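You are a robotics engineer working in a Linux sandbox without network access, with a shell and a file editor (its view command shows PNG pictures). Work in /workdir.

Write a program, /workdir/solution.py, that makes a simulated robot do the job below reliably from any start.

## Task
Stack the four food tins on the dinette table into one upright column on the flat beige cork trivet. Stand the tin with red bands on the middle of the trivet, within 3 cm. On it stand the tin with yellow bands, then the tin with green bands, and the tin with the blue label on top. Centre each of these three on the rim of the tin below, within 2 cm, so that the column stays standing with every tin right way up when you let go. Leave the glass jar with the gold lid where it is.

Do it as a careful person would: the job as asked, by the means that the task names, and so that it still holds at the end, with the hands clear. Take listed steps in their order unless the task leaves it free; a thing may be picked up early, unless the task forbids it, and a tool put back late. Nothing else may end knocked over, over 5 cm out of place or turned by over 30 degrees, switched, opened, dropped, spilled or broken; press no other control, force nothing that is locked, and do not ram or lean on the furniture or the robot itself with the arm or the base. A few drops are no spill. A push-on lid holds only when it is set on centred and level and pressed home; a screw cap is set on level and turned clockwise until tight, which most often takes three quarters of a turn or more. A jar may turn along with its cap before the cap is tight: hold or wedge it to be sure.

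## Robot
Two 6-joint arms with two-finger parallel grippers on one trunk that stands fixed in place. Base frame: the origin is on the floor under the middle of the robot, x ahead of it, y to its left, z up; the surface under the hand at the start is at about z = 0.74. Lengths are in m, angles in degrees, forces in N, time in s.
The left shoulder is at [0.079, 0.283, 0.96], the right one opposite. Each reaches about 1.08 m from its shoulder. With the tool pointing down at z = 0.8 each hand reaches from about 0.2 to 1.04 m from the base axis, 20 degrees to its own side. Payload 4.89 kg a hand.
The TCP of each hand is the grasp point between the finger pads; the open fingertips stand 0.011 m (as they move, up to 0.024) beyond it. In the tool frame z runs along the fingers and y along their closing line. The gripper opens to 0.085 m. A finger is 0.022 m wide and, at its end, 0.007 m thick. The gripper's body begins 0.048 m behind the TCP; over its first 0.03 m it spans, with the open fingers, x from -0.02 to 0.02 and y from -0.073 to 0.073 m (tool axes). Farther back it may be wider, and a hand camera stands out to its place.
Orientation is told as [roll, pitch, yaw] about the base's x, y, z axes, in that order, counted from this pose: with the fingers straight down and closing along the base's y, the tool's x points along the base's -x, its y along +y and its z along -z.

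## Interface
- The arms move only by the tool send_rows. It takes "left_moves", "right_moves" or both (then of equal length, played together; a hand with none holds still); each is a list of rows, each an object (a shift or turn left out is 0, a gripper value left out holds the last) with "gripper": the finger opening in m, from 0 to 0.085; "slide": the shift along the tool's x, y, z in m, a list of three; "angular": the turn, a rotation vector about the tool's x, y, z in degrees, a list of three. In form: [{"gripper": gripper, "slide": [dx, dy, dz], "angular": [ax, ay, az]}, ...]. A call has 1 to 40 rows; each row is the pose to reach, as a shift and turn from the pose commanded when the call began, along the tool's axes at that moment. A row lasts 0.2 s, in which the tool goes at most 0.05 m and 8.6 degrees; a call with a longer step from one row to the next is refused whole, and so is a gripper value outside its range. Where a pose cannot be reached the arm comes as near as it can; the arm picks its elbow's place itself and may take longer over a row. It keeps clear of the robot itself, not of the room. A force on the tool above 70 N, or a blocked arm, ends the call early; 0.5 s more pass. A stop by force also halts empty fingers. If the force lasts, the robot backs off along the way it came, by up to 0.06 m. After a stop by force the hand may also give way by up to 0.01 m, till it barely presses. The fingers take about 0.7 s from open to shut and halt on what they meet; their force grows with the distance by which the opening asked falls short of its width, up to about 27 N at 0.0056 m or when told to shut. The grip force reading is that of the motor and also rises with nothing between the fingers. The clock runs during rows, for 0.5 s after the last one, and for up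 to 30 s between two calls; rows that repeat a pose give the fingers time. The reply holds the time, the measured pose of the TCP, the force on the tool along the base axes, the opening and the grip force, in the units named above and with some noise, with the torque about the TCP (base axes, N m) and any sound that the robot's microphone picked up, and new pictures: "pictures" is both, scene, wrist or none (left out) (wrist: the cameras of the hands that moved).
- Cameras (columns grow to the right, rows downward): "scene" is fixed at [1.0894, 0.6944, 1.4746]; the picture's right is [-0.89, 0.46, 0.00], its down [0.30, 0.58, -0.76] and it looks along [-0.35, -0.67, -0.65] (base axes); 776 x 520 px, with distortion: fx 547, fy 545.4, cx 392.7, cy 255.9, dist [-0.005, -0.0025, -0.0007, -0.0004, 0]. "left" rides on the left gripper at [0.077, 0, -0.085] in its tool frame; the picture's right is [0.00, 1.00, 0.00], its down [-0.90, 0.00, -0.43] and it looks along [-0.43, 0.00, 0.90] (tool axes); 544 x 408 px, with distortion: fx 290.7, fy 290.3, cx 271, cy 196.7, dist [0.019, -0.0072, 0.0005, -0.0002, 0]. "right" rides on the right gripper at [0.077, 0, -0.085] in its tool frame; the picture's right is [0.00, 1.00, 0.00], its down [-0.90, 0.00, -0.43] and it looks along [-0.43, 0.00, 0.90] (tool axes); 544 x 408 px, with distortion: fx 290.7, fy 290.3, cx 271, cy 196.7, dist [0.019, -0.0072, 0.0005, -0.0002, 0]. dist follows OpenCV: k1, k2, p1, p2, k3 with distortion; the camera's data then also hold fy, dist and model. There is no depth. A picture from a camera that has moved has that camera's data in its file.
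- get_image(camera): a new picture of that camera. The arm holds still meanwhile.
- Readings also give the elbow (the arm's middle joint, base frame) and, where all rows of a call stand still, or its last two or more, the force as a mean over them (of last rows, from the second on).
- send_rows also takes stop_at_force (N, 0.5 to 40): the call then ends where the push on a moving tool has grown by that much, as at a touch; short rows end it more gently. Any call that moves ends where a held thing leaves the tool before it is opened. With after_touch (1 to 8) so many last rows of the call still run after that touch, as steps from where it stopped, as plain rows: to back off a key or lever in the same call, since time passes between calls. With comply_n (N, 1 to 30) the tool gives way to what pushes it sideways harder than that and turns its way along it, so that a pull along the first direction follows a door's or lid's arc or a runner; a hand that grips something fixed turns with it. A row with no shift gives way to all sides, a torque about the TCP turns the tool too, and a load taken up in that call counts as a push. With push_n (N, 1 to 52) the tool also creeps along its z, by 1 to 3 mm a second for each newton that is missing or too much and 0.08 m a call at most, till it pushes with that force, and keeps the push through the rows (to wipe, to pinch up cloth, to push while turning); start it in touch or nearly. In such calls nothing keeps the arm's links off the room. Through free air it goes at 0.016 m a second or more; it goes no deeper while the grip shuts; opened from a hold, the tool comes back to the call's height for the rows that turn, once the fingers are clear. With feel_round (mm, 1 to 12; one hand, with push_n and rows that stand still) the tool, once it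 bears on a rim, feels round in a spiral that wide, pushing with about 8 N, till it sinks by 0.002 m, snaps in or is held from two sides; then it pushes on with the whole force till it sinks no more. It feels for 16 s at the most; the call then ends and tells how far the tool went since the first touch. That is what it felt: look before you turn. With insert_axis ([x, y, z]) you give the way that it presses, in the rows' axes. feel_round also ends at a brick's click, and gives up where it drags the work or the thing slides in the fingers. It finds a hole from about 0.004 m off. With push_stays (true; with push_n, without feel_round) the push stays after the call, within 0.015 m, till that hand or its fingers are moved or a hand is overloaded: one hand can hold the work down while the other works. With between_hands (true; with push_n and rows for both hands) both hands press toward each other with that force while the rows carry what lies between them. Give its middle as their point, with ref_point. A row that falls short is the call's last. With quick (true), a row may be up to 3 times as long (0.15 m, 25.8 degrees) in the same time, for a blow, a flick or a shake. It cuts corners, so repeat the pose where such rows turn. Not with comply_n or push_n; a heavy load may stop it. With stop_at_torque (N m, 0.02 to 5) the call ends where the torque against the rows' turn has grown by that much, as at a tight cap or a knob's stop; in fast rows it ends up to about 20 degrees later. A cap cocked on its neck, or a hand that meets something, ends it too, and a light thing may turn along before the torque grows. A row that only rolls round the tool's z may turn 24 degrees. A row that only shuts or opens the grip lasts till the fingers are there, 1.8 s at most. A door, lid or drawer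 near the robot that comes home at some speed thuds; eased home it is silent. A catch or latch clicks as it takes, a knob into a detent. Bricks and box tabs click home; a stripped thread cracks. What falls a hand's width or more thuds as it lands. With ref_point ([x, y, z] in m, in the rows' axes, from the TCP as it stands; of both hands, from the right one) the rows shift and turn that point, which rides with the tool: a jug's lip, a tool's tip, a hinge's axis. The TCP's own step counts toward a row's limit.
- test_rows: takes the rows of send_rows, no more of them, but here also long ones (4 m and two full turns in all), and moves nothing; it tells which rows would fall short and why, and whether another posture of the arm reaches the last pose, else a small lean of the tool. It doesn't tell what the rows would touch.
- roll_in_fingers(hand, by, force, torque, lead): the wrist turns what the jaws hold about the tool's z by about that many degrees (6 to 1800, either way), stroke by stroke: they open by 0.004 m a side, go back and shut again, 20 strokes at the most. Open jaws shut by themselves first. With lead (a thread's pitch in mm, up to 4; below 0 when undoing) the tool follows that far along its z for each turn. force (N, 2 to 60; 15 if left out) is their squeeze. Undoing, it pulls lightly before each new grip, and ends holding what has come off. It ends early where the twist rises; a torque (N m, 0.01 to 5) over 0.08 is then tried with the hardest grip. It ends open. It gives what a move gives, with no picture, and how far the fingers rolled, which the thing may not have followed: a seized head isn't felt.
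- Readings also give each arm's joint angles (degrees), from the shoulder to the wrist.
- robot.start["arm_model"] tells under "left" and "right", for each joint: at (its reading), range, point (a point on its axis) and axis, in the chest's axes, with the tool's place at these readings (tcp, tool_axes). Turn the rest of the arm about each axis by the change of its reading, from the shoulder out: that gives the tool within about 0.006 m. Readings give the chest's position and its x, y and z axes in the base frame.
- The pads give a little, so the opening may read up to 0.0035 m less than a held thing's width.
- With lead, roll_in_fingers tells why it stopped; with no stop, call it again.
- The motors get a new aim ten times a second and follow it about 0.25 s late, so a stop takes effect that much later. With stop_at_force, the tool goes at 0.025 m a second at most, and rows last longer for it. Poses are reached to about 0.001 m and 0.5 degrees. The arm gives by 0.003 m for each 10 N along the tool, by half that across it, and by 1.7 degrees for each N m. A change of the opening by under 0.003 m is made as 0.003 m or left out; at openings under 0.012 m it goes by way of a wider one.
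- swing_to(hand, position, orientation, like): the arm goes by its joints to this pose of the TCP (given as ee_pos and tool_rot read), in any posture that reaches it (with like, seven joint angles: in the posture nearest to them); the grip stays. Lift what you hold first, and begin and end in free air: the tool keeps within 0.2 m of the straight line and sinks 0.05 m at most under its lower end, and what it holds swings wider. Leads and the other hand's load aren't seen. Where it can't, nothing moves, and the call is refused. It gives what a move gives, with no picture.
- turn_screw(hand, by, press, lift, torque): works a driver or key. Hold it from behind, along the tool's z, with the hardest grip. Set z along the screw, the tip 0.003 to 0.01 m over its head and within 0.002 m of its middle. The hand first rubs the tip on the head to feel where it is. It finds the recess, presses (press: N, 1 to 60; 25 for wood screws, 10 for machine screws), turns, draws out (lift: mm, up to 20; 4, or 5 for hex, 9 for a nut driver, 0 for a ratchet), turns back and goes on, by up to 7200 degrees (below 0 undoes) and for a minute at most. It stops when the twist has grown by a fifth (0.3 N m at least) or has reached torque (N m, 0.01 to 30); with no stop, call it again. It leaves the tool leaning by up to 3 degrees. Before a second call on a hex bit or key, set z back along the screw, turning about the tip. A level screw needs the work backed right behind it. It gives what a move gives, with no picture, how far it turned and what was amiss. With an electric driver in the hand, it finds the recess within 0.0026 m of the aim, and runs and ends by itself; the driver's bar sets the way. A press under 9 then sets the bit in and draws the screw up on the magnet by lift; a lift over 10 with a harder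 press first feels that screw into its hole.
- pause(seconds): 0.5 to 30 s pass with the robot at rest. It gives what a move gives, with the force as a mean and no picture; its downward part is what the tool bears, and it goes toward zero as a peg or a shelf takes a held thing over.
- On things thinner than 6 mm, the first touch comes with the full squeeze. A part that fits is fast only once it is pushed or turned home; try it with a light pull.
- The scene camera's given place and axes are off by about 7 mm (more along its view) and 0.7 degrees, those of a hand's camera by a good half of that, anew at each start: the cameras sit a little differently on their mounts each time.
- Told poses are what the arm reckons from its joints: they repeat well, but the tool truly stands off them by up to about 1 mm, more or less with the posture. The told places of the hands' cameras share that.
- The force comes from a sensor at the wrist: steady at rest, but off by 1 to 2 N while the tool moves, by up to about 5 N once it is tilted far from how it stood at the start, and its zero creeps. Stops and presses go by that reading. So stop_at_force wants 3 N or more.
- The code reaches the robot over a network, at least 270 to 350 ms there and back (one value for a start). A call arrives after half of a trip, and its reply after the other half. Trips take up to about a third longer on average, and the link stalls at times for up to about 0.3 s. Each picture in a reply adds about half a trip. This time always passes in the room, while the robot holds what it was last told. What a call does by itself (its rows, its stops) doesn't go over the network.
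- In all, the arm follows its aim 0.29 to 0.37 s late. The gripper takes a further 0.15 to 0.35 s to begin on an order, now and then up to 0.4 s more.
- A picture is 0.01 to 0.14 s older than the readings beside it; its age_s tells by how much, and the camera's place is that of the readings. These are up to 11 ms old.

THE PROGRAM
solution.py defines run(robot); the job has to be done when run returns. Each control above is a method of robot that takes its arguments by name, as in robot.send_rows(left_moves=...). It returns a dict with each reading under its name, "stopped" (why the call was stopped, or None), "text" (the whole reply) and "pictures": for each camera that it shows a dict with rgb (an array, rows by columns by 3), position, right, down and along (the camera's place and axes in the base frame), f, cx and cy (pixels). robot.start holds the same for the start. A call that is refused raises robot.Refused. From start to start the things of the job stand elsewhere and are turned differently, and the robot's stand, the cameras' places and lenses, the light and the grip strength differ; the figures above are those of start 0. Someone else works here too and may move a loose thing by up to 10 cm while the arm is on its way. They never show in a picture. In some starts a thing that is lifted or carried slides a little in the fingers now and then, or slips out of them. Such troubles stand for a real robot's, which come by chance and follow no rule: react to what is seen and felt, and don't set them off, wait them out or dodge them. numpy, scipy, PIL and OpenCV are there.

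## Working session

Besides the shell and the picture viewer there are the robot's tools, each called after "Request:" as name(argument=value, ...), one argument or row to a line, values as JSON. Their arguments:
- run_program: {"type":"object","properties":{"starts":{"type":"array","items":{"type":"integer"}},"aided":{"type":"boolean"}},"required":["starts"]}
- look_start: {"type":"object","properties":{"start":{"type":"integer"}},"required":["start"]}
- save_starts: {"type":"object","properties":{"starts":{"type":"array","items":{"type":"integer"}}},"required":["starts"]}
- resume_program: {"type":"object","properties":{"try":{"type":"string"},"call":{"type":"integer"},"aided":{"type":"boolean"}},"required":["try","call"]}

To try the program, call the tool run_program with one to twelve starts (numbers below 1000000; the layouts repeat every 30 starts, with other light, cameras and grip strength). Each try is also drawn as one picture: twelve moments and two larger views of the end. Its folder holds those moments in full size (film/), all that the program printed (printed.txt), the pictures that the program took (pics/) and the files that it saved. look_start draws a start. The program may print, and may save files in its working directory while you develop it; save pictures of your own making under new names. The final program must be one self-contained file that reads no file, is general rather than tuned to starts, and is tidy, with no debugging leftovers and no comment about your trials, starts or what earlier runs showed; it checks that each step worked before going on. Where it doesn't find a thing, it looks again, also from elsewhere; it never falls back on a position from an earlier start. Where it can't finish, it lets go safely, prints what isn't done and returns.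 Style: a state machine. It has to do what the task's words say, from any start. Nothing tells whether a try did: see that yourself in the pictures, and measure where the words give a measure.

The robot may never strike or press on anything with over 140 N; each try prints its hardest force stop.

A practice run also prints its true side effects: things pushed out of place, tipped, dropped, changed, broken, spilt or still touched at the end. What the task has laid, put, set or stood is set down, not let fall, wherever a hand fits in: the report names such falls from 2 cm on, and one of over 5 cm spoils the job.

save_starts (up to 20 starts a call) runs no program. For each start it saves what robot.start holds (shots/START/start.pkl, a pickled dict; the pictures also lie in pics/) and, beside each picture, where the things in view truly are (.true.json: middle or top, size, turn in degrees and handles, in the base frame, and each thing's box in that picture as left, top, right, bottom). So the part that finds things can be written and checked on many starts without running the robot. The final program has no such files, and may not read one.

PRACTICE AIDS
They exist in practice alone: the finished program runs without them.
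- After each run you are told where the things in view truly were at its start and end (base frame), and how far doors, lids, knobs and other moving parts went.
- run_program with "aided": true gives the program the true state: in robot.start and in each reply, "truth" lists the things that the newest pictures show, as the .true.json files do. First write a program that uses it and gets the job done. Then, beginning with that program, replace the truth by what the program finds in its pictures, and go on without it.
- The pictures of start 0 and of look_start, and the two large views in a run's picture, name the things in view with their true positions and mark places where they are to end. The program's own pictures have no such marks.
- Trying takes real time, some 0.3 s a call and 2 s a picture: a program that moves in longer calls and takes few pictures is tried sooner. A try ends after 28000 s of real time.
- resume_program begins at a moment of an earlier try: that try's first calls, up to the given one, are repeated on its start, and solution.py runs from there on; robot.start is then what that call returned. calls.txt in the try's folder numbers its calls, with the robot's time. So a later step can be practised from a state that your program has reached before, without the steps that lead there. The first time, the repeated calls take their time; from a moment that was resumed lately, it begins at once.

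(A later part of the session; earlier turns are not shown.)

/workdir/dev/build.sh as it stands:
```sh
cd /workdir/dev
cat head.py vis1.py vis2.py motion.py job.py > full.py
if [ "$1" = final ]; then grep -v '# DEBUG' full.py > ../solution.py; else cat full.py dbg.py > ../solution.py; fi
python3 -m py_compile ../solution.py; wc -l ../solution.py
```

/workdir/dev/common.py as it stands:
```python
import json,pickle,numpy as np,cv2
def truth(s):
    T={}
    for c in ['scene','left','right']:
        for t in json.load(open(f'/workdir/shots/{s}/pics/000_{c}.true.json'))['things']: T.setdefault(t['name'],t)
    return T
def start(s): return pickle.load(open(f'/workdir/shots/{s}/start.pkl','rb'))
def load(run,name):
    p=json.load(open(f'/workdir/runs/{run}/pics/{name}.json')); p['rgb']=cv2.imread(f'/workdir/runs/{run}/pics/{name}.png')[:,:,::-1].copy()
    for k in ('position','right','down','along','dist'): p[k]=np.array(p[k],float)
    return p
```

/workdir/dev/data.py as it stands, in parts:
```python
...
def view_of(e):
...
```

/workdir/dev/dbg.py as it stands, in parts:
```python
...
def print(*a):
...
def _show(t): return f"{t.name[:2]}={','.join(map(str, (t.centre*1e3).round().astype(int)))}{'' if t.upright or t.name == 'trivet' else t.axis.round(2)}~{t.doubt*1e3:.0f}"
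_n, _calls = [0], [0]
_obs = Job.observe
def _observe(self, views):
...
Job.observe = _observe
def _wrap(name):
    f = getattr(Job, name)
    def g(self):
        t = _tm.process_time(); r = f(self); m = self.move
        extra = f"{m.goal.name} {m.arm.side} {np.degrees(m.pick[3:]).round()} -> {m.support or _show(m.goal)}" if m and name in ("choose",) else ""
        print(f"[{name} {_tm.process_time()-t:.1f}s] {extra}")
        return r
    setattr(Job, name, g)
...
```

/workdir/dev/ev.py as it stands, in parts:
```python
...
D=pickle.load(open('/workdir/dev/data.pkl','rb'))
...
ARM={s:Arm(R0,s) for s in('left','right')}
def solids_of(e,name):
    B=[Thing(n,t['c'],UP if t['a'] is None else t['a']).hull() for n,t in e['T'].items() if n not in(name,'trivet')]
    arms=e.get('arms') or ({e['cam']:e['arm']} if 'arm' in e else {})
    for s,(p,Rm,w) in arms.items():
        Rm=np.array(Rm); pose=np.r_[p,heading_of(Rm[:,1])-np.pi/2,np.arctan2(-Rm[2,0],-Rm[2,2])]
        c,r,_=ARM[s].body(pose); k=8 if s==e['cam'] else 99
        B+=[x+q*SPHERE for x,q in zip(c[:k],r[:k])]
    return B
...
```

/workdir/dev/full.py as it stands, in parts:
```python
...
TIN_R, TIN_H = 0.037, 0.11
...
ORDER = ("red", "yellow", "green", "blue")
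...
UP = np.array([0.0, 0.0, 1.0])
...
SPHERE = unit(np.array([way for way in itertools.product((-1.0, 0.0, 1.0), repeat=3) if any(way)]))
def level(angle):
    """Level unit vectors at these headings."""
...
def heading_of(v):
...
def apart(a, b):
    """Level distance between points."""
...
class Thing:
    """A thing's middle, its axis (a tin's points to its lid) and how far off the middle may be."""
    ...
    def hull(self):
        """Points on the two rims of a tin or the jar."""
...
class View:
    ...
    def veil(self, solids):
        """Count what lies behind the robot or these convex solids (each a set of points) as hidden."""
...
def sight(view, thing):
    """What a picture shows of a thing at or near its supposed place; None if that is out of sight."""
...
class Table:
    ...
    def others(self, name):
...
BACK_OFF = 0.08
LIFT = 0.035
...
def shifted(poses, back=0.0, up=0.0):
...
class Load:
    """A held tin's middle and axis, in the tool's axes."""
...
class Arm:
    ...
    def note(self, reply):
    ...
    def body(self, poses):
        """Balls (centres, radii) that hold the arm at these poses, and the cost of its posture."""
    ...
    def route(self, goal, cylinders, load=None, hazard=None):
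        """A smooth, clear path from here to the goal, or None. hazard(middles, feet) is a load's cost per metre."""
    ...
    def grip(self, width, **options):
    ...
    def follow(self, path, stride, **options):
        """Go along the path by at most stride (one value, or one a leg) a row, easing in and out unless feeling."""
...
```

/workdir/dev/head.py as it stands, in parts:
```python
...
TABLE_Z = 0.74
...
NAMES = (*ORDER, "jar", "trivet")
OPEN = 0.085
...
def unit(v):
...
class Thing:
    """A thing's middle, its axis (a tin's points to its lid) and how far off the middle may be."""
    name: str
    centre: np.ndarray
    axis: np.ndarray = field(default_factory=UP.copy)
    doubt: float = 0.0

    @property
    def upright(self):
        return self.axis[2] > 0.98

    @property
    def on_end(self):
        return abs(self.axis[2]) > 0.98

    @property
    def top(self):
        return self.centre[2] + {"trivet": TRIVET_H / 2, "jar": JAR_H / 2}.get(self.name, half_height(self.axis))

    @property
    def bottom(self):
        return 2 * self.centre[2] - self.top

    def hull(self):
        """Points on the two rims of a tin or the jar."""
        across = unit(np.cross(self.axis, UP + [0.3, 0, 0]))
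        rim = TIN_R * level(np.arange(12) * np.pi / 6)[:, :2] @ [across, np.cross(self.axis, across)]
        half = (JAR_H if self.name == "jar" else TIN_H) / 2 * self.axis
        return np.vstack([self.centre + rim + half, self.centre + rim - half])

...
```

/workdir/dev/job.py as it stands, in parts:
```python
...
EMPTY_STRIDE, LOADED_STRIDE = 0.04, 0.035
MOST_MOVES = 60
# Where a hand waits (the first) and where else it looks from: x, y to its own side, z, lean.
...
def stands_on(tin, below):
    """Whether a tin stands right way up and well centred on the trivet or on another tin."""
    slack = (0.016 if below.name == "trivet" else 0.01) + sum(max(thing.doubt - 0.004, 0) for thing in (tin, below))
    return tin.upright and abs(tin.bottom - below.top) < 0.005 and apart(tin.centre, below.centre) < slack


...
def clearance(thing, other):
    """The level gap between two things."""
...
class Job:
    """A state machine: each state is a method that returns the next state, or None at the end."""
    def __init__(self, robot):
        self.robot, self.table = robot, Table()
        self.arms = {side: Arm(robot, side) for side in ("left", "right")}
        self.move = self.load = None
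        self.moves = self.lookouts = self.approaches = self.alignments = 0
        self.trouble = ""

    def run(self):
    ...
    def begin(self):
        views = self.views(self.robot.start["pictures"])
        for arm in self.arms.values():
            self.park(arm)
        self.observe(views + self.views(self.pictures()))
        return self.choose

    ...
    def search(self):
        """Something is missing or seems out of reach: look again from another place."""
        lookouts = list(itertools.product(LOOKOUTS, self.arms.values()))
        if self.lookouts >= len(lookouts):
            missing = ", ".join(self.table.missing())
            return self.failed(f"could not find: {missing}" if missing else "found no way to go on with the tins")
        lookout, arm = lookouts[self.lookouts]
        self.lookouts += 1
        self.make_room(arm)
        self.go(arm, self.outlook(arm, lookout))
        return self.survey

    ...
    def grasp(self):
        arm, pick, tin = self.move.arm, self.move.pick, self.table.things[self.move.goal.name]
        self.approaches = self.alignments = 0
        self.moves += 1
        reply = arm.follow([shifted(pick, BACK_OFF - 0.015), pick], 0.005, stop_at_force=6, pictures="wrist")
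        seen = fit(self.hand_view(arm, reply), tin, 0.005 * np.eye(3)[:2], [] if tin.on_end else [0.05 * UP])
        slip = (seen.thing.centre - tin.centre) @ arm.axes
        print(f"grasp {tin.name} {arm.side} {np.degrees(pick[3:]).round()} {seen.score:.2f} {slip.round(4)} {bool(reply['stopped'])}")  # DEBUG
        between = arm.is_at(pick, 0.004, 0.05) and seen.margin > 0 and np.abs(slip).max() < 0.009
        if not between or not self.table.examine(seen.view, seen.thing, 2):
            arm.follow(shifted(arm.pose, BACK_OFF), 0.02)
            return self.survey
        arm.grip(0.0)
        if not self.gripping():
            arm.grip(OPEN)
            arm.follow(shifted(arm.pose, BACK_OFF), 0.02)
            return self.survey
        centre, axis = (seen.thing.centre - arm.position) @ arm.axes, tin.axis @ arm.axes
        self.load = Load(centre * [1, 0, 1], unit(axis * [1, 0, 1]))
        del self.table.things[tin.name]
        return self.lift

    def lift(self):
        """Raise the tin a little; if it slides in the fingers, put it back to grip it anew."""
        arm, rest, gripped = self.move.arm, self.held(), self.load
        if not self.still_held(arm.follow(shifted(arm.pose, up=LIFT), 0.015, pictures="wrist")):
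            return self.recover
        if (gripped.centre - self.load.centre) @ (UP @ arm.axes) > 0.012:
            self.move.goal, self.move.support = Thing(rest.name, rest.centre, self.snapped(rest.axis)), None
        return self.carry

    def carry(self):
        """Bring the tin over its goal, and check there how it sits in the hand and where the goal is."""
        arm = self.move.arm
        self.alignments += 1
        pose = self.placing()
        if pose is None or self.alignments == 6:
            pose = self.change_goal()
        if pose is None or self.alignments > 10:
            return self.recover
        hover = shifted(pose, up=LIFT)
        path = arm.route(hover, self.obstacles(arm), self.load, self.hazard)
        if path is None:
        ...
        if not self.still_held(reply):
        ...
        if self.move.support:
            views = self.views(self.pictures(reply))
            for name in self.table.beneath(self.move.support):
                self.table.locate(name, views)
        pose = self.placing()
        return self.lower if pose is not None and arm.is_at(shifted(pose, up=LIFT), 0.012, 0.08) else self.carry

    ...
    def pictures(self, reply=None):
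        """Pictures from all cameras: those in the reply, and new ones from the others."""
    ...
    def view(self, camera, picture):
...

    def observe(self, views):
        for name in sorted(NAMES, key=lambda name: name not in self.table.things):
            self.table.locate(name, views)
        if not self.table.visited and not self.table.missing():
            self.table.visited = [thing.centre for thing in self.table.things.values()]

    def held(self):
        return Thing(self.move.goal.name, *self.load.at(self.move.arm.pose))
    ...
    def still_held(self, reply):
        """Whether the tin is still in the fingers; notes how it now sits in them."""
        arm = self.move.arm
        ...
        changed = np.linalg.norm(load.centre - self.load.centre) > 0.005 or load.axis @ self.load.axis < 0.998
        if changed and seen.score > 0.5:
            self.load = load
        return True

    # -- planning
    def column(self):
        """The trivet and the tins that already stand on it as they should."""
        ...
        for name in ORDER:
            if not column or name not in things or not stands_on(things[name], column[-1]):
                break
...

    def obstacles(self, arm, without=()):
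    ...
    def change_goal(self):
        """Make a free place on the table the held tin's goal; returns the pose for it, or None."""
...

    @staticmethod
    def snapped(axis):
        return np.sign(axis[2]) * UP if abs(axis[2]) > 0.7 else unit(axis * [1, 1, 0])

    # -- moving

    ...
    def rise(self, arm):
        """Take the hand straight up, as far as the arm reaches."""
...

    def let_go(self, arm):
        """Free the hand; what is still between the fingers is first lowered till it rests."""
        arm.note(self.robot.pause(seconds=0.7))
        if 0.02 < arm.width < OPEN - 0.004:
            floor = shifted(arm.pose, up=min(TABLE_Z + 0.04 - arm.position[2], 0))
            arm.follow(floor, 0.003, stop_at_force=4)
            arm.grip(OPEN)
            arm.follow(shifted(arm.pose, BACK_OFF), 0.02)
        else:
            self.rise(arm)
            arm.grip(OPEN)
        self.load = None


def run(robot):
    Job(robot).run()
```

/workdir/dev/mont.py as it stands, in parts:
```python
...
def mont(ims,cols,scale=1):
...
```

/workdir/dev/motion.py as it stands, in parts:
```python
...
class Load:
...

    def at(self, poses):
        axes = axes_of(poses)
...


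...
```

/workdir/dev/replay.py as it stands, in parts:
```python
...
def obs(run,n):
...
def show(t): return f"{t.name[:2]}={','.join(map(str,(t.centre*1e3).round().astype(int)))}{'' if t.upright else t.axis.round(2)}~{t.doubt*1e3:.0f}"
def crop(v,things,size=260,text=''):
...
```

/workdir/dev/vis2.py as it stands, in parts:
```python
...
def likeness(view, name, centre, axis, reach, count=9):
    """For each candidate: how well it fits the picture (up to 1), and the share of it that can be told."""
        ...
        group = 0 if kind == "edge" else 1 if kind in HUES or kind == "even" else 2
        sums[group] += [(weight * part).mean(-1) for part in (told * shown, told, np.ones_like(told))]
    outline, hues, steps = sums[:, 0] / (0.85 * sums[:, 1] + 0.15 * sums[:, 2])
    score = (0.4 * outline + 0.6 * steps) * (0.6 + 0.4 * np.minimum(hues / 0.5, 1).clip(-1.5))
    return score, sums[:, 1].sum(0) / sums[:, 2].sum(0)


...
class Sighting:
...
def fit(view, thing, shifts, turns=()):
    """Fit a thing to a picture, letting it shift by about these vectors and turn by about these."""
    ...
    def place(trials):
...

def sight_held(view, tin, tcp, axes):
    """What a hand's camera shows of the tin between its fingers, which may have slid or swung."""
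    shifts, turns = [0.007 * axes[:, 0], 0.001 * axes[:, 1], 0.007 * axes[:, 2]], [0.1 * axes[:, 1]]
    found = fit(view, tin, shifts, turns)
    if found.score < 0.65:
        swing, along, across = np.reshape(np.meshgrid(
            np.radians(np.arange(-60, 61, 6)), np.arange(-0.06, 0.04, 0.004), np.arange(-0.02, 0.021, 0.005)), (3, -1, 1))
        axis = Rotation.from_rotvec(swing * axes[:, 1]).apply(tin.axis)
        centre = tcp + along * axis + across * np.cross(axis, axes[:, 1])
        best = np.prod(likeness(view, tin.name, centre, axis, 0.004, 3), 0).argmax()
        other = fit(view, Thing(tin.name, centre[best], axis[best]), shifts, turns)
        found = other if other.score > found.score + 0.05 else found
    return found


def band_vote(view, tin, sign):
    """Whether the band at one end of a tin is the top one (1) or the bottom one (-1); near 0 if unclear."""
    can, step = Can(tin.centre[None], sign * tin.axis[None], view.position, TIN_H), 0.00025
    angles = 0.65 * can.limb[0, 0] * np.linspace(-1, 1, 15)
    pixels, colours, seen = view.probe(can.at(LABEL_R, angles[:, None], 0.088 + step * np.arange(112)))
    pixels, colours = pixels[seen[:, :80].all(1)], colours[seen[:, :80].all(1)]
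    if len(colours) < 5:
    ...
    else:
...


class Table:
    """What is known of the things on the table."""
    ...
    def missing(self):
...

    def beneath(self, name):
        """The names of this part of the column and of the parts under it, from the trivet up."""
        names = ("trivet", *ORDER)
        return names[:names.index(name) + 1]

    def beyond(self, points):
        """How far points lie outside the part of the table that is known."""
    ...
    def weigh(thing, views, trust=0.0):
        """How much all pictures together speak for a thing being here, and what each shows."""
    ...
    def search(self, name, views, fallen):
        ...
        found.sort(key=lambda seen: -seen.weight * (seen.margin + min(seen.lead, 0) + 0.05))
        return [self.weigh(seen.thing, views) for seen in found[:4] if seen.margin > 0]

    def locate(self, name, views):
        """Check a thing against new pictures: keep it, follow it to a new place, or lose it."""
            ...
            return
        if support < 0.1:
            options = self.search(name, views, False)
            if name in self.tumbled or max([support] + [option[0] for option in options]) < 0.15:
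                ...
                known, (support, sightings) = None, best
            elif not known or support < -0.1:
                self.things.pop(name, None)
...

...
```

View /workdir/dev/a.png

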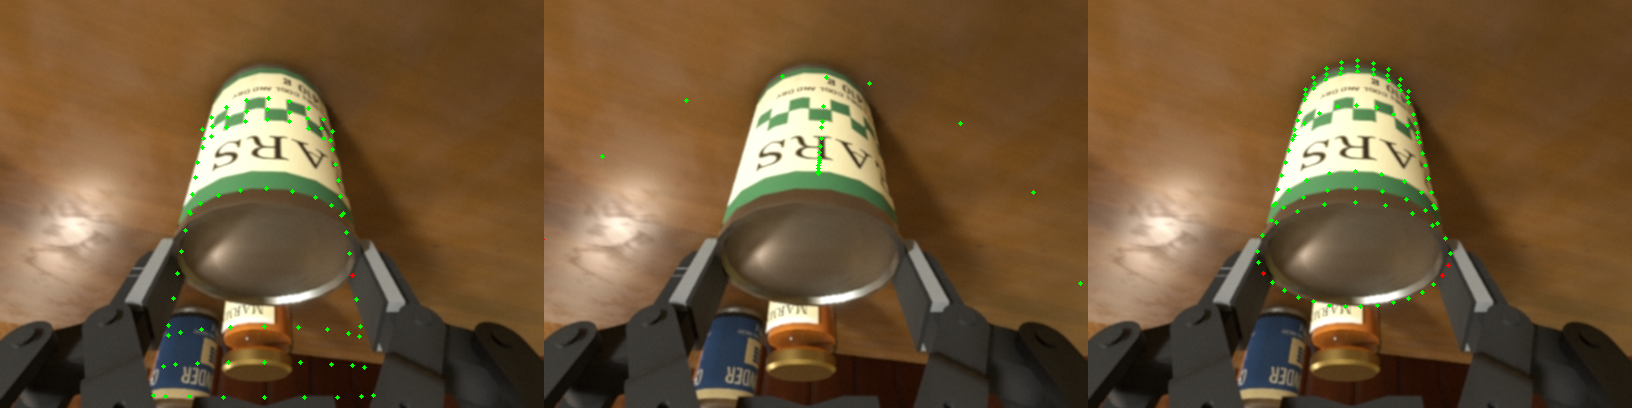

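```bash
cd /workdir/dev; python3 replay.py 011_start63 4 trivet; cp a.png b.png; python3 replay.py 011_start63 5 red >/dev/null; python3 - <<'EOF'
from replay import *
T0,_,_=obs('011_start63',4); th=T0.things['trivet']; rows=[cv2.imread('b.png')]
for n in (5,7,9):
    T,views,o=obs('011_start63',n); ims=[]
    for v in views:
        v.veil([x.hull() for x in T.others('trivet')]); s=sight(v,th)
        print(n,v.position.round(2), s and (show(s.thing),round(s.score,2),round(s.told,2),round(s.weight,2)))
        ims.append(crop(v,[th]+([s.thing] if s else []),text=f'{s.score:.2f}' if s else 'none'))
    rows.append(np.hstack(ims))
cv2.imwrite('a.png',np.vstack([np.hstack(rows[:2]),np.hstack(rows[2:])]))
EOF
```

```text
[ 1.24 -0.2   1.63] ('tr=802,-33,746[0.96 0.27 0.  ]~33', np.float64(0.41), np.float64(0.41), np.float64(0.32), np.float64(0.22))
[0.38 0.55 1.27] ('tr=801,-19,746[0.98 0.2  0.  ]~18', np.float64(0.38), np.float64(0.38), np.float64(0.57), np.float64(0.33))
[ 0.81 -0.13  0.95] ('tr=801,-24,746[0.98 0.21 0.  ]~6', np.float64(0.45), np.float64(0.45), np.float64(0.35), np.float64(0.39))
-0.16562303752065696
5 [ 1.24 -0.2   1.63] ('tr=799,-31,746[0.99 0.17 0.  ]~24', np.float64(0.58), np.float64(0.6), np.float64(0.42))
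5 [0.38 0.55 1.27] ('tr=798,-20,746[0.98 0.2  0.  ]~18', np.float64(0.38), np.float64(0.56), np.float64(0.32))
5 [ 0.39 -0.54  1.28] ('tr=799,-26,746[0.98 0.18 0.  ]~16', np.float64(0.82), np.float64(0.59), np.float64(0.34))
7 [ 1.24 -0.2   1.63] ('tr=799,-31,746[0.99 0.17 0.  ]~24', np.float64(0.58), np.float64(0.6), np.float64(0.42))
7 [0.75 0.47 1.28] ('tr=800,-23,746[0.98 0.22 0.  ]~13', np.float64(0.52), np.float64(0.57), np.float64(0.36))
7 [ 0.39 -0.54  1.28] ('tr=798,-26,746[0.99 0.17 0.  ]~16', np.float64(0.82), np.float64(0.6), np.float64(0.35))
9 [ 1.24 -0.2   1.63] ('tr=799,-31,746[0.99 0.17 0.  ]~25', np.float64(0.58), np.float64(0.58), np.float64(0.41))
9 [0.36 0.15 1.31] ('tr=795,-26,746[1.   0.04 0.  ]~15', np.float64(0.74), np.float64(0.37), np.float64(0.23))
9 [ 0.38 -0.54  1.28] ('tr=798,-28,746[0.99 0.17 0.  ]~16', np.float64(0.82), np.float64(0.63), np.float64(0.37))
```

View /workdir/dev/a.png

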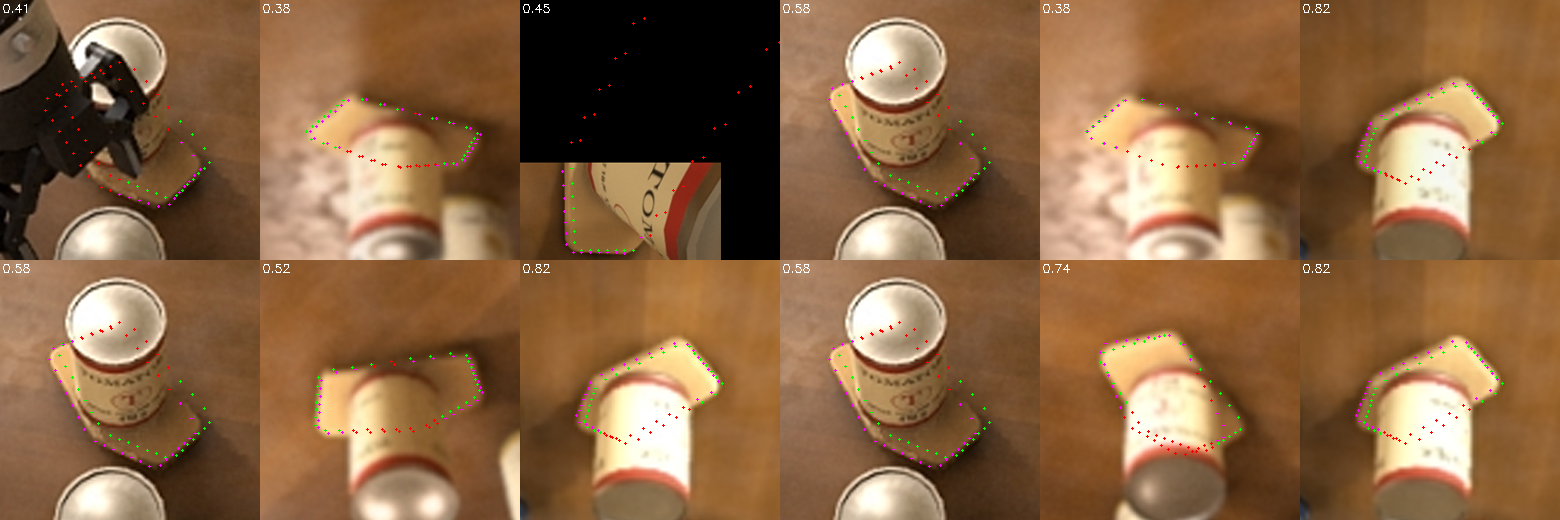

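```bash
cd /workdir/dev; cp vis2.py vis2_v1.py; python3 - <<'EOF'
s=open('vis2.py').read()
s=s.replace('''        sums[group] += [(weight * part).mean(-1) for part in (told * shown, told, np.ones_like(told))]
''','''        sums[group] += [(weight * part).mean(-1) for part in (told * shown, told, np.ones_like(told))]
    if name != "trivet":  # seen end on, a tin shows no label to know it by
        sums[:, :2] *= np.clip((np.linalg.norm(np.cross(view.position - centre, axis), axis=1) - TIN_R) / 0.02, 0, 1)
''')
a=s.index('def sight_held'); b=s.index('def band_vote')
s=s[:a]+'''def sight_held(view, tin, tcp, axes):
    """What a hand's camera shows of the tin between its fingers, which may have slid or swung."""
    shifts, turns = [0.007 * axes[:, 0], 0.001 * axes[:, 1], 0.007 * axes[:, 2]], [0.1 * axes[:, 1]]
    found = fit(view, tin, shifts, turns)
    if found.score > 0.72:
        return found
    along, swing, across = np.reshape(np.meshgrid(
        np.linspace(-0.07, 0.07, 36), np.radians(np.arange(-60, 61, 6)), np.linspace(-0.02, 0.02, 9), indexing="ij"), (3, -1, 1))
    axis = Rotation.from_rotvec(swing * axes[:, 1]).apply(tin.axis)
    centre = tcp + along * axis + across * np.cross(axis, axes[:, 1])
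    palm = tcp - 0.055 * axes[:, 2] - centre
    clear = (np.abs((palm * axis).sum(1)) > TIN_H / 2) | (np.linalg.norm(np.cross(palm, axis), axis=1) > TIN_R)
    scores = np.prod(likeness(view, tin.name, centre, axis, 0.004, 3), 0) * clear
    bests = [part[scores[part].argmax()] for part in np.array_split(np.arange(len(scores)), 9)]
    others = [fit(view, Thing(tin.name, centre[best], axis[best]), shifts, turns)
              for best in sorted(bests, key=lambda best: -scores[best])[:4]]
    other = max(others, key=lambda seen: seen.score)
    return other if other.score > found.score + 0.04 else found


'''+s[b:]
open('vis2.py','w').write(s)
EOF
sh build.sh; cat > evheld.py <<'EOF'
import os; os.environ['OMP_NUM_THREADS']='1'
from ev import *
from multiprocessing import Pool
H=[i for i,e in enumerate(D) if e['held'] and e['cam']!='scene' and 0.064<e['arm'][2]<0.08]
def f(i):
    e=D[i]; v=view_of(e); pos,Rm,w=e['arm']; n=e['held'] if isinstance(e['held'],str) else e['held'][0]
    if n not in e['T']: return []
    t=e['T'][n]; v.clutter=solids_of(e,n)[-8:] if False else []
    pose=np.r_[pos,heading_of(Rm[:,1])-np.pi/2,np.arctan2(-Rm[2,0],-Rm[2,2]),0]; c,r,_=ARM[e['cam']].body(pose)
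    v.veil([x+q*SPHERE for x,q in zip(c[:8],r[:8])])
    base=sight_held(v,Thing(n,t['c'],UP if t['a'] is None else t['a']),pos,Rm)
    rnd=np.random.default_rng(i); out=[]
    for k in range(2):
        R=Rotation.from_rotvec(rnd.uniform(-.6,.6)*k*Rm[:,1]); ax=R.apply(base.thing.axis)
        prior=Thing(n,pos+R.apply(base.thing.centre-pos)+rnd.uniform(-.04,.04)*ax,ax)
        s=sight_held(v,prior,pos,Rm)
        a=base.thing.axis@Rm
        out.append((e['id'],n,round(np.degrees(np.arctan2(-a[0],-a[2]))),round(base.score,2),round(1e3*np.linalg.norm(base.thing.centre-t['c'])),round(s.score,2),round(1e3*np.linalg.norm(s.thing.centre-base.thing.centre)),round(np.degrees(np.arccos(min(1,s.thing.axis@base.thing.axis))))))
    return out
R=sum(Pool(2).map(f,H),[]); print(len(R),np.percentile([r[3] for r in R],[0,2,10,50]))
for r in R:
    if r[3]<.68 or r[4]>5 or r[6]>5 or r[7]>5: print(*r)
EOF
sed -i 's/np.arctan2(-Rm\[2,0\],-Rm\[2,2\])\]/np.arctan2(-Rm[2,0],-Rm[2,2]),0]/' ev.py; python3 heldfit.py | head -3; time python3 evheld.py
```

```text
1261 ../solution.py
c=[ 1.  -0.4 21.4] slant=31.8 0.37 0.99
c=[22.7  0.  55.4] slant=20.4 0.76 0.97
c=[22.7 -0.1 55.5] slant=20.4 0.75 0.97
258 [0.15 0.24 0.41 0.84]
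006_start10/008_left yellow 40 0.88 1 0.79 7 3
006_start10/039_left yellow 20 0.61 3 0.6 0 0
006_start10/039_left yellow 20 0.61 3 0.61 0 0
006_start10/041_left yellow 20 0.57 2 0.56 1 0
006_start10/041_left yellow 20 0.57 2 0.53 9 4
006_start10/058_left blue 8 0.66 9 0.67 0 0
006_start10/058_left blue 8 0.66 9 0.68 3 1
006_start13/007_right yellow 38 0.92 3 0.77 5 7
006_start13/041_right yellow 38 0.91 2 0.75 7 7
006_start13/050_left blue 55 0.91 2 0.73 23 1
006_start15/008_right red 36 0.89 3 0.74 9 7
006_start15/016_right yellow -96 0.46 68 0.47 1 1
006_start15/016_right yellow -96 0.46 68 0.48 1 1
006_start15/017_right yellow -81 0.41 74 0.34 2 0
006_start15/017_right yellow -81 0.41 74 0.39 1 0
006_start15/036_right yellow -80 0.37 74 0.37 0 0
006_start15/036_right yellow -80 0.37 74 0.35 15 3
006_start15/038_right yellow -92 0.43 72 0.44 0 0
006_start15/038_right yellow -92 0.43 72 0.4 6 10
006_start22/007_left green -10 0.24 25 0.23 2 0
006_start22/007_left green -10 0.24 25 0.25 29 3
006_start22/008_left green 45 0.24 24 0.23 24 6
006_start22/008_left green 45 0.24 24 0.26 32 56
006_start22/017_right blue -112 0.15 25 0.14 22 4
006_start22/017_right blue -112 0.15 25 0.12 32 23
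006_start22/026_right yellow -70 0.34 13 0.34 2 1
006_start22/026_right yellow -70 0.34 13 0.25 34 13
006_start22/028_right yellow 37 0.41 13 0.42 10 2
006_start22/028_right yellow 37 0.41 13 0.44 13 5
006_start22/038_left green -13 0.25 20 0.24 14 1
006_start22/038_left green -13 0.25 20 0.25 11 0
006_start22/040_left green -13 0.24 45 0.23 0 0
006_start22/040_left green -13 0.24 45 0.23 2 3
006_start23/018_right red 3 0.31 38 0.33 12 5
006_start23/018_right red 3 0.31 38 0.38 27 12
006_start26/007_left green -70 0.25 13 0.26 94 15
006_start26/007_left green -70 0.25 13 0.27 9 14
006_start33/008_left green -104 0.38 30 0.7 32 34
006_start33/008_left green -104 0.38 30 0.69 32 33
006_start39/029_right yellow -73 0.32 19 0.33 2 1
006_start39/029_right yellow -73 0.32 19 0.34 1 1
006_start39/030_right yellow -73 0.36 18 0.31 8 1
006_start39/030_right yellow -73 0.36 18 0.28 32 1
006_start7/029_right blue 56 0.91 2 0.75 20 3
006_start7/040_right red 49 0.92 1 0.76 5 7
006_start8/008_right red 57 0.92 2 0.72 12 8
real	0m46.503s
user	1m28.565s
sys	0m1.170s
```

```bash
cd /workdir/dev; python3 - <<'EOF'
import cv2
from mont import mont
ims=[]
for n in "006_start10/039_left 006_start10/041_left 006_start10/058_left 006_start15/016_right 006_start22/007_left 006_start22/028_right 006_start22/038_left 006_start23/018_right 006_start26/007_left 006_start33/008_left 006_start39/029_right 006_start22/017_right".split():
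    r,p=n.split('/'); im=cv2.imread(f'/workdir/runs/{r}/pics/{p}.png'); cv2.putText(im,n,(5,20),0,0.7,(0,255,0),2); ims.append(im)
cv2.imwrite('a.png',mont(ims,4,.6))
EOF
```

```text
(no output)
```

View /workdir/dev/a.png

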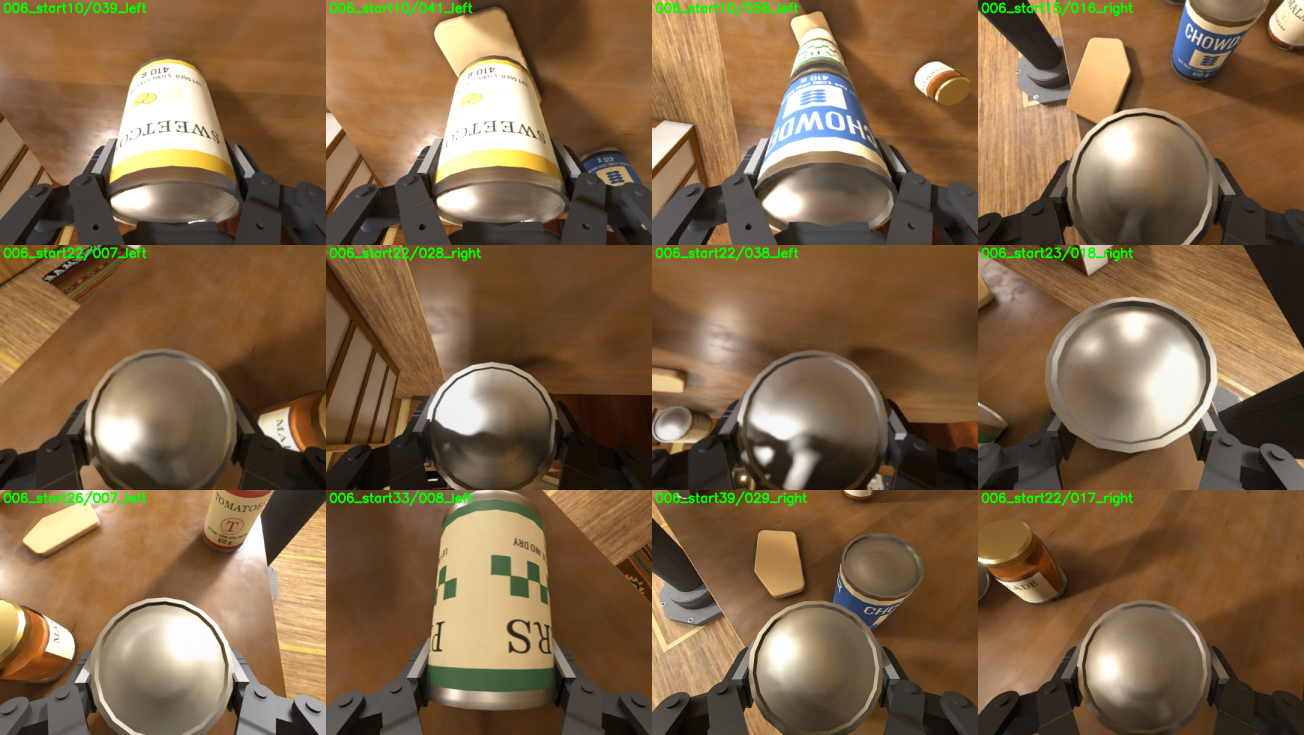

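```bash
cd /workdir/dev; python3 - <<'EOF'
s=open('vis2.py').read()
s=s.replace('''    if found.score > 0.72:
        return found
    along, swing''','''    along, swing''')
open('vis2.py','w').write(s)
EOF
sh build.sh; cat > evabs.py <<'EOF'
from replay import *
import glob
from multiprocessing import Pool
jobs=[]
for d in sorted(glob.glob('/workdir/runs/008*')+glob.glob('/workdir/runs/011*')):
    n=len(glob.glob(d+'/obs*.pkl'))
    jobs+=[(d.split('/')[-1],k) for k in range(2,min(n,14))]
def f(j):
    T,views,o=obs(*j); nxt=pickle.load(open(f'/workdir/runs/{j[0]}/obs{j[1]+1:03d}.pkl','rb'))['things']; out=[]; rnd=np.random.default_rng(j[1])
    for name,th in T.things.items():
        for v in views: v.veil([x.hull() for x in T.others(name) if x.name!='trivet'])
        same=name not in nxt or apart(nxt[name][0],th.centre)<.025
        sup,S=T.weigh(th,views,.1)
        if same and S: out.append((j,name,1,sup,[(s.weight,s.score) for s in S]))
        if rnd.random()<.4:
            for _ in range(20):
                c=th.centre+level(np.array(rnd.uniform(0,7)))*rnd.uniform(.06,.14)
                if all(apart(c,x.centre)>.08 for x in T.others(name) if x.bottom<th.top-.005 and x.top>th.bottom+.005): break
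            sup,S=T.weigh(Thing(name,c,th.axis,th.doubt),views,.1)
            if S: out.append((j,name,0,sup,[(s.weight,s.score) for s in S]))
    return out
R=sum(Pool(2).map(f,jobs,4),[]); pickle.dump(R,open('evabs.pkl','wb'))
for grp in (ORDER,('jar',),('trivet',)):
    for p in (1,0):
        r=[x for x in R if x[1] in grp and x[2]==p]; m=np.array([np.average([s for w,s in x[4]],weights=[w for w,s in x[4]]) for x in r])
        print(grp[0],'present' if p else 'absent ',len(r),np.percentile(m,[0,1,3,10,50,75,90,97,100]).round(2))
        if p: print('   ',[(r[i][0],r[i][1],m[i].round(2).item(),round(float(r[i][3]),2)) for i in np.argsort(m)[:5]])
EOF
time python3 evabs.py
```

```text
1259 ../solution.py
red present 720 [0.35 0.38 0.46 0.51 0.62 0.68 0.73 0.76 0.83]
    [(('008_start46', 2), 'green', 0.35, -0.01), (('008_start46', 10), 'green', 0.35, -0.01), (('008_start46', 6), 'green', 0.35, -0.01), (('008_start46', 8), 'green', 0.36, -0.01), (('008_start43', 7), 'red', 0.36, -0.01)]
red absent  362 [-0.    0.    0.01  0.05  0.13  0.17  0.22  0.29  0.59]
jar present 203 [0.18 0.19 0.31 0.4  0.5  0.53 0.56 0.58 0.63]
    [(('011_start69', 11), 'jar', 0.18, -0.09), (('011_start69', 4), 'jar', 0.19, -0.08), (('011_start69', 8), 'jar', 0.19, -0.08), (('011_start69', 10), 'jar', 0.2, -0.07), (('011_start69', 7), 'jar', 0.2, -0.07)]
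jar absent  92 [0.   0.02 0.02 0.04 0.1  0.15 0.21 0.33 0.37]
trivet present 197 [0.4  0.51 0.6  0.68 0.8  0.84 0.87 0.91 0.96]
    [(('011_start63', 10), 'trivet', 0.4, -0.17), (('011_start63', 4), 'trivet', 0.42, -0.17), (('008_start44', 11), 'trivet', 0.51, -0.05), (('011_start68', 8), 'trivet', 0.57, -0.02), (('008_start44', 5), 'trivet', 0.57, -0.02)]
trivet absent  89 [0.   0.02 0.04 0.08 0.15 0.22 0.32 0.55 0.72]
real	3m10.427s
user	6m12.265s
sys	0m1.946s
```

```bash
cd /workdir/dev; python3 - <<'EOF'
s=open('vis2.py').read()
s=s.replace('''    @property
    def margin(self):
        """By how much the score passes the least that counts as having seen the thing."""
        return max(self.score - {"trivet": 0.6, "jar": 0.33}.get(self.thing.name, 0.37), -0.2)
''','''    @property
    def least(self):
        """The least score that counts as having seen the thing."""
        return {"trivet": 0.6, "jar": 0.33}.get(self.thing.name, 0.37)

    @property
    def margin(self):
        return max(self.score - self.least, -0.2)

    @property
    def trace(self):
        """Below 0 if there is no trace of the thing, or another tin is in its place."""
        return self.score - 0.62 * self.least + 2 * min(self.lead + 0.1, 0)
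''')
s=s.replace('''        if support < 0.1:
            options''','''        if support < 0.1 and not (known and any(other.rests_on(known) for other in self.others(name))):
            options''')
s=s.replace("elif not known or support < -0.1:","elif not known or sum(seen.weight * seen.trace for seen in sightings) < -0.05:")
s=s.replace('''        return [self.weigh(seen.thing, views) for seen in found[:4] if seen.margin > 0]
''','''        found = [seen for seen in found if not any(seen.thing.overlaps(other) for other in self.others(name))]
        return [self.weigh(seen.thing, views) for seen in found[:4] if seen.margin > 0]
''')
s=s.replace('''    def beneath(self, name):
        """The names of this part of the column and of the parts under it, from the trivet up."""
        names = ("trivet", *ORDER)
        return names[:names.index(name) + 1]

''','')
s=s.replace('''    def locate(self, name, views):''','''    def observe(self, views, names=NAMES):
        """Check these things against new pictures, the known ones first and from the top down."""
        for name in sorted(names, key=lambda name: -self.things[name].top if name in self.things else 0):
            self.locate(name, views)
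        if not self.visited and not self.missing():
            self.visited = [thing.centre for thing in self.things.values()]

    def locate(self, name, views):''')
open('vis2.py','w').write(s)

s=open('head.py').read()
s=s.replace('''    def hull(self):''','''    def rests_on(self, other):
        return abs(self.bottom - other.top) < 0.005 and apart(self.centre, other.centre) < TIN_R

    def overlaps(self, other):
        return min(self.top, other.top) - max(self.bottom, other.bottom) > 0.02 and apart(self.centre, other.centre) < TIN_R

    def hull(self):''')
open('head.py','w').write(s)

s=open('job.py').read()
s=s.replace('''    def observe(self, views):
        for name in sorted(NAMES, key=lambda name: name not in self.table.things):
            self.table.locate(name, views)
        if not self.table.visited and not self.table.missing():
            self.table.visited = [thing.centre for thing in self.table.things.values()]

''','')
s=s.replace("self.observe(","self.table.observe(")
s=s.replace('''            views = self.views(self.pictures(reply))
            for name in self.table.beneath(self.move.support):
                self.table.locate(name, views)
''','''            self.table.observe(self.views(self.pictures(reply)), [thing.name for thing in self.column()])
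''')
s=s.replace("tin.upright and abs(tin.bottom - below.top) < 0.005 and apart(","tin.upright and tin.rests_on(below) and apart(")
s=s.replace("MOST_MOVES = 60","MOST_MOVES = 80")
s=s.replace('''        self.lookouts += 1
''','''        self.lookouts += 1
        self.moves += 1
''')
s=s.replace('''        self.move = self.load = None
''','''        self.move = self.load = None
        self.least_fit = 0.0    # the score from which a picture is believed about the held tin
        self.unseated = set()   # tins that were not set down by hand where they now are
''')
s=s.replace('''        del self.table.things[tin.name]
''','''        self.least_fit = min(0.5, 0.7 * seen.score)
        self.unseated.add(tin.name)
        del self.table.things[tin.name]
''')
a=s.index('    def lift(self)'); b=s.index('    def carry(self)')
s=s[:a]+'''    def lift(self):
        """Raise the tin a little; if it slides in the fingers, put it back to grip it anew."""
        arm, gripped = self.move.arm, self.load
        held = self.still_held(arm.follow(shifted(arm.pose, up=LIFT), 0.015, pictures="wrist"))
        return self.carry if held and (gripped.centre - self.load.centre) @ (UP @ arm.axes) < 0.012 else self.recover

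'''+s[b:]
s=s.replace('''        self.load = None
        self.table.things[tin.name] = Thing(''','''        self.load = None
        self.unseated.discard(tin.name)
        self.table.things[tin.name] = Thing(''')
s=s.replace('''            if not column or name not in things or not stands_on(things[name], column[-1]):''','''            if not column or name not in things or name in self.unseated or not stands_on(things[name], column[-1]):''')
s=s.replace('''        """Whether the tin is still in the fingers; notes how it now sits in them."""''','''        """Whether the tin is still in the fingers and it can be seen how; notes how it now sits in them."""''')
s=s.replace('''        if changed and seen.score > 0.5:
            self.load = load
        return True
''','''        if changed and seen.score > self.least_fit:
            self.load = load
        return seen.score > self.least_fit
''')
s=s.replace('''    @staticmethod
    def snapped(axis):
        return np.sign(axis[2]) * UP if abs(axis[2]) > 0.7 else unit(axis * [1, 1, 0])

''','')
a=s.index('    def let_go(self'); b=s.index('def run(robot)')
s=s[:a]+'''    def let_go(self, arm):
        """Free the hand; what is still between the fingers is first lowered onto a clear part of the table."""
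        arm.note(self.robot.pause(seconds=0.7))
        if 0.045 < arm.width < OPEN - 0.004:
            if self.load and any(clearance(self.held(), other) < 0 for other in self.table.things.values()):
                self.carry_clear(arm)
            arm.follow(shifted(arm.pose, up=min(TABLE_Z + 0.03 - arm.position[2], 0)), 0.003, stop_at_force=4)
            arm.grip(OPEN)
            arm.follow(shifted(arm.pose, BACK_OFF), 0.02)
        else:
            self.rise(arm)
            arm.grip(OPEN)
        self.load = None

    def carry_clear(self, arm):
        """Take the held tin over a free place, with room for it to hang lower than it seems to."""
        pose = self.change_goal()
        if pose is not None:
            load = Load(self.load.centre - 0.025 * UP @ arm.axes, self.load.axis)
            path = arm.route(shifted(pose, up=2 * LIFT), self.obstacles(arm), load, self.hazard)
            if path is not None:
                arm.follow(path, LOADED_STRIDE)


'''+s[b:]
open('job.py','w').write(s)

s=open('dbg.py').read()
a=s.index('_obs = Job.observe'); b=s.index('def _wrap')
s=s[:a]+'''_obs = Table.observe
def _observe(self, views, names=NAMES):
    _n[0] += 1
    plain = lambda th: {n: (t.centre, t.axis, t.doubt) for n, t in th.items()}
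    if _n[0] < 60: _pk.dump(dict(views=[v.__getstate__() for v in views], things=plain(self.things), tumbled=dict(self.tumbled), visited=self.visited, names=names), open(f"obs{_n[0]:03d}.pkl", "wb"))
    _obs(self, views, names)
    print(f"  obs{_n[0]}", *[_show(self.things[n]) + f"/{self.fresh.get(n, 0)*1e3:.0f}" if n in self.things else n.upper() + "?" for n in NAMES if n in names], {k: round(float(v), 1) for k, v in self.tumbled.items()} or "")
Table.observe = _observe
'''+s[b:]
open('dbg.py','w').write(s)
EOF
sh build.sh; python3 evheld.py | awk '$4>0.5 || NR==1'; for s in 62 65 68 69; do echo $s; grep -v "^\[lift\|^\[carry\|^\[appr" ../runs/011_start$s/dbg.txt | grep -A7 "^lost" | cut -c1-200; done
```

```text
1277 ../solution.py
258 [0.15 0.24 0.41 0.84]
006_start10/039_left yellow 20 0.61 3 0.6 0 0
006_start10/039_left yellow 20 0.61 3 0.61 0 0
006_start10/041_left yellow 20 0.57 2 0.56 1 0
006_start10/041_left yellow 20 0.57 2 0.53 9 4
006_start10/058_left blue 8 0.66 9 0.67 0 0
006_start10/058_left blue 8 0.66 9 0.68 3 1
62
lost 0.022 stopped in row 9 (right hand): the held thing left the tool; the commanded pose is now the measured one
[recover 0.0s] 
  obs7 re=732,-10,807~6/6 ye=732,-12,917~5/5 gr=526,140,776[-0.18  0.98  0.  ]~6/6 bl=882,11,795~10/17 ja=787,86,790~7/7 tr=732,-11,746~7/8 {'green': 0.0}
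[choose 0.7s] green right [101. -34.   0.] -> gr=570,100,795~0
  obs8 re=732,-10,807~6/17 ye=732,-12,917~5/21 gr=525,138,776[-0.17  0.99  0.  ]~3/3 bl=882,11,795~10/17 ja=787,86,790~7/12 tr=732,-11,746~7/36 {'green': 1.8}
[choose 0.7s] green right [100. -34.   0.] -> gr=570,100,795~0
grasp green right [100. -34.   0.] 0.71 [-0.0007 -0.001  -0.0005] False
   held 0.81 [-5.9  0.   7.5] -18.6 w 0.0736 t 143.4
65
lost 0.0232 stopped in row 9 (left hand): the held thing left the tool; the commanded pose is now the measured one
[recover 0.0s] 
  obs7 re=624,-4,807~7/13 ye=624,-4,917~7/13 gr=830,21,795~5/5 bl=1017,-4,795~7/7 ja=831,230,790~7/20 tr=624,-3,746~7/18 {'green': 0.2}
[choose 0.1s] green left [-57.  20.   0.] -> yellow
  obs8 re=624,-4,807~7/13 ye=624,-4,917~7/13 gr=831,22,795~4/4 bl=1017,-4,795~7/11 ja=831,230,790~7/21 tr=624,-3,746~7/18 {'green': 0.4}
[choose 0.1s] green left [-57.  20.   0.] -> yellow
grasp green left [-57.  20.   0.] 0.70 [-0.0001  0.0007  0.    ] False
   held 0.72 [ 0.4  0.  -0.5] 0.2 w 0.072 t 157.6
68
lost 0.0 stopped in row 8 (left hand): the held thing left the tool; the commanded pose is now the measured one
[recover 0.0s] 
  obs4 re=668,-124,795~5/5 ye=967,-279,795~9/13 gr=756,56,795~5/5 bl=868,-80,795~11/12 ja=870,99,790~9/17 tr=597,1,746~5/5 {'red': 0.2}
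[choose 0.1s] red left [-40.  20.   0.] -> trivet
  obs5 re=668,-123,795~4/4 ye=967,-279,795~9/13 gr=756,56,795~5/23 bl=868,-78,795~11/11 ja=870,99,790~9/22 tr=597,1,746~5/11 {'red': 0.5}
[choose 0.1s] red left [-40.  20.   0.] -> trivet
grasp red left [-40.  20.   0.] 0.86 [ 0.0002 -0.0003 -0.0001] False
   held 0.85 [ 0.5  0.  -0.5] 0.1 w 0.0734 t 88.2
--
lost 0.023 stopped in row 7 (right hand): the held thing left the tool; the commanded pose is now the measured one
[recover 0.0s] 
  obs8 re=596,2,807~7/11 ye=878,-221,795~5/5 gr=756,56,795~7/12 bl=866,-78,795~6/6 ja=870,99,790~9/10 tr=595,2,746~7/13 {'red': 2.0, 'yellow': 0.2}
[choose 0.1s] yellow right [22. 20.  0.] -> red
  obs9 re=596,2,807~7/11 ye=878,-221,795~4/4 gr=756,56,795~7/12 bl=866,-78,795~6/7 ja=870,99,790~9/13 tr=595,2,746~7/13 {'red': 2.0, 'yellow': 0.7}
[choose 0.1s] yellow right [22. 20.  0.] -> red
grasp yellow right [22. 20.  0.] 0.84 [-0.0003 -0.0002  0.0001] False
   held 0.85 [ 0.2  0.  -0.3] 0.4 w 0.0727 t 167.3
69
lost 0.0216 stopped in row 8 (right hand): the held thing left the tool; the commanded pose is now the measured one
[recover 0.0s] 
  obs6 re=716,-227,807~5/5 ye=738,-367,776[-0.91  0.41  0.  ]~5/5 gr=623,41,795~7/11 bl=855,-291,795~5/5 ja=834,-14,790~9/12 tr=715,-225,746~7/7 {'yellow': 0.9}
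[choose 0.7s] yellow right [156. -52. -18.] -> ye=570,-100,795~0
  obs7 re=716,-227,807~5/9 ye=738,-369,776[-0.91  0.42  0.  ]~4/4 gr=623,41,795~7/11 bl=855,-291,795~5/8 ja=834,-14,790~9/inf tr=715,-225,746~7/8 {'yellow': 1.9}
[choose 0.7s] yellow right [155. -52. -18.] -> ye=570,-100,795~0
grasp yellow right [155. -52. -18.] 0.88 [-0.0004  0.0002 -0.0006] False
   held 0.66 [-15.9   0.   12.2] 1.4 w 0.0655 t 136.2
--
lost 0.0 stopped in row 5 (right hand): the held thing left the tool; the commanded pose is now the measured one
[recover 0.0s] 
  obs8 re=717,-227,807~6/6 ye=712,-320,795~25/25 gr=623,41,795~7/11 bl=856,-290,795~5/5 ja=834,-14,790~9/inf tr=715,-225,746~7/27 {'yellow': 0.2}
[choose 0.1s] yellow right [79. 20.  0.] -> red
  obs9 re=717,-227,807~6/8 ye=704,-324,795~4/4 gr=623,41,795~7/11 bl=856,-290,795~5/7 ja=834,-14,790~9/16 tr=715,-225,746~7/27 {'yellow': 0.7}
[choose 0.1s] yellow right [79. 20.  0.] -> red
grasp yellow right [79. 20.  0.] 0.76 [-0.0008 -0.0004  0.0003] False
   held 0.77 [ 0.3  0.  -0.5] 0.5 w 0.0736 t 179.9
```

```bash
cd /workdir/dev; python3 - <<'EOF'
s=open('motion.py').read()
s=s.replace('''    def at(self, poses):''','''    @property
    def seat(self):
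        """Where the fingers are on the tin: along its axis and across it."""
        return np.array([self.centre @ self.axis, np.cross(self.centre, self.axis)[1]])

    def at(self, poses):''')
open('motion.py','w').write(s)
s=open('job.py').read()
s=s.replace("held and (gripped.centre - self.load.centre) @ (UP @ arm.axes) < 0.012 else","held and np.linalg.norm(self.load.seat - gripped.seat) < 0.012 else")
open('job.py','w').write(s)
EOF
sh build.sh; grep -A22 "^lost" ../runs/011_start69/dbg.txt | head -24 | cut -c1-150;  ls ../runs/011_start69/pics | grep "right.png" | tr '\n' ' '; grep -n "1[23][0-9]\.[0-9] s" ../runs/011_start69/calls.txt
```

```text
1282 ../solution.py
lost 0.0216 stopped in row 8 (right hand): the held thing left the tool; the commanded pose is now the measured one
[carry 0.5s] 
[recover 0.0s] 
  obs6 re=716,-227,807~5/5 ye=738,-367,776[-0.91  0.41  0.  ]~5/5 gr=623,41,795~7/11 bl=855,-291,795~5/5 ja=834,-14,790~9/12 tr=715,-225,746~7/7 {'yel
[choose 0.7s] yellow right [156. -52. -18.] -> ye=570,-100,795~0
[approach 0.5s] 
  obs7 re=716,-227,807~5/9 ye=738,-369,776[-0.91  0.42  0.  ]~4/4 gr=623,41,795~7/11 bl=855,-291,795~5/8 ja=834,-14,790~9/inf tr=715,-225,746~7/8 {'ye
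[choose 0.7s] yellow right [155. -52. -18.] -> ye=570,-100,795~0
grasp yellow right [155. -52. -18.] 0.88 [-0.0004  0.0002 -0.0006] False
   held 0.66 [-15.9   0.   12.2] 1.4 w 0.0655 t 136.2
[lift 0.1s] 
   held 0.82 [-18.7  -0.    8.2] -17.9 w 0.0641 t 138.8
[carry 0.7s] 
lost 0.0 stopped in row 5 (right hand): the held thing left the tool; the commanded pose is now the measured one
[carry 0.4s] 
[recover 0.0s] 
  obs8 re=717,-227,807~6/6 ye=712,-320,795~25/25 gr=623,41,795~7/11 bl=856,-290,795~5/5 ja=834,-14,790~9/inf tr=715,-225,746~7/27 {'yellow': 0.2}
[choose 0.1s] yellow right [79. 20.  0.] -> red
[approach 0.4s] 
  obs9 re=717,-227,807~6/8 ye=704,-324,795~4/4 gr=623,41,795~7/11 bl=856,-290,795~5/7 ja=834,-14,790~9/16 tr=715,-225,746~7/27 {'yellow': 0.7}
[choose 0.1s] yellow right [79. 20.  0.] -> red
grasp yellow right [79. 20.  0.] 0.76 [-0.0008 -0.0004  0.0003] False
   held 0.77 [ 0.3  0.  -0.5] 0.5 w 0.0736 t 179.9
[lift 0.1s] 
000_right.png 006_right.png 011_right.png 017_right.png 022_right.png 028_right.png 033_right.png 034_right.png 037_right.png 038_right.png 045_right.png 050_right.png 051_right.png 054_right.png 055_right.png 056_right.png 062_right.png 067_right.png 068_right.png 071_right.png 072_right.png 074_right.png 076_right.png 081_right.png 082_right.png 084_right.png 086_right.png 088_right.png 090_right.png 095_right.png 096_right.png 098_right.png 099_right.png 101_right.png 103_right.png 108_right.png 38:38 120.4 s send_rows
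39:39 120.7 s get_image
40:40 121.2 s get_image
41:41 121.7 s get_image
42:42 130.8 s send_rows
43:43 133.3 s send_rows
44:44 136.2 s send_rows
45:45 138.8 s send_rows
```

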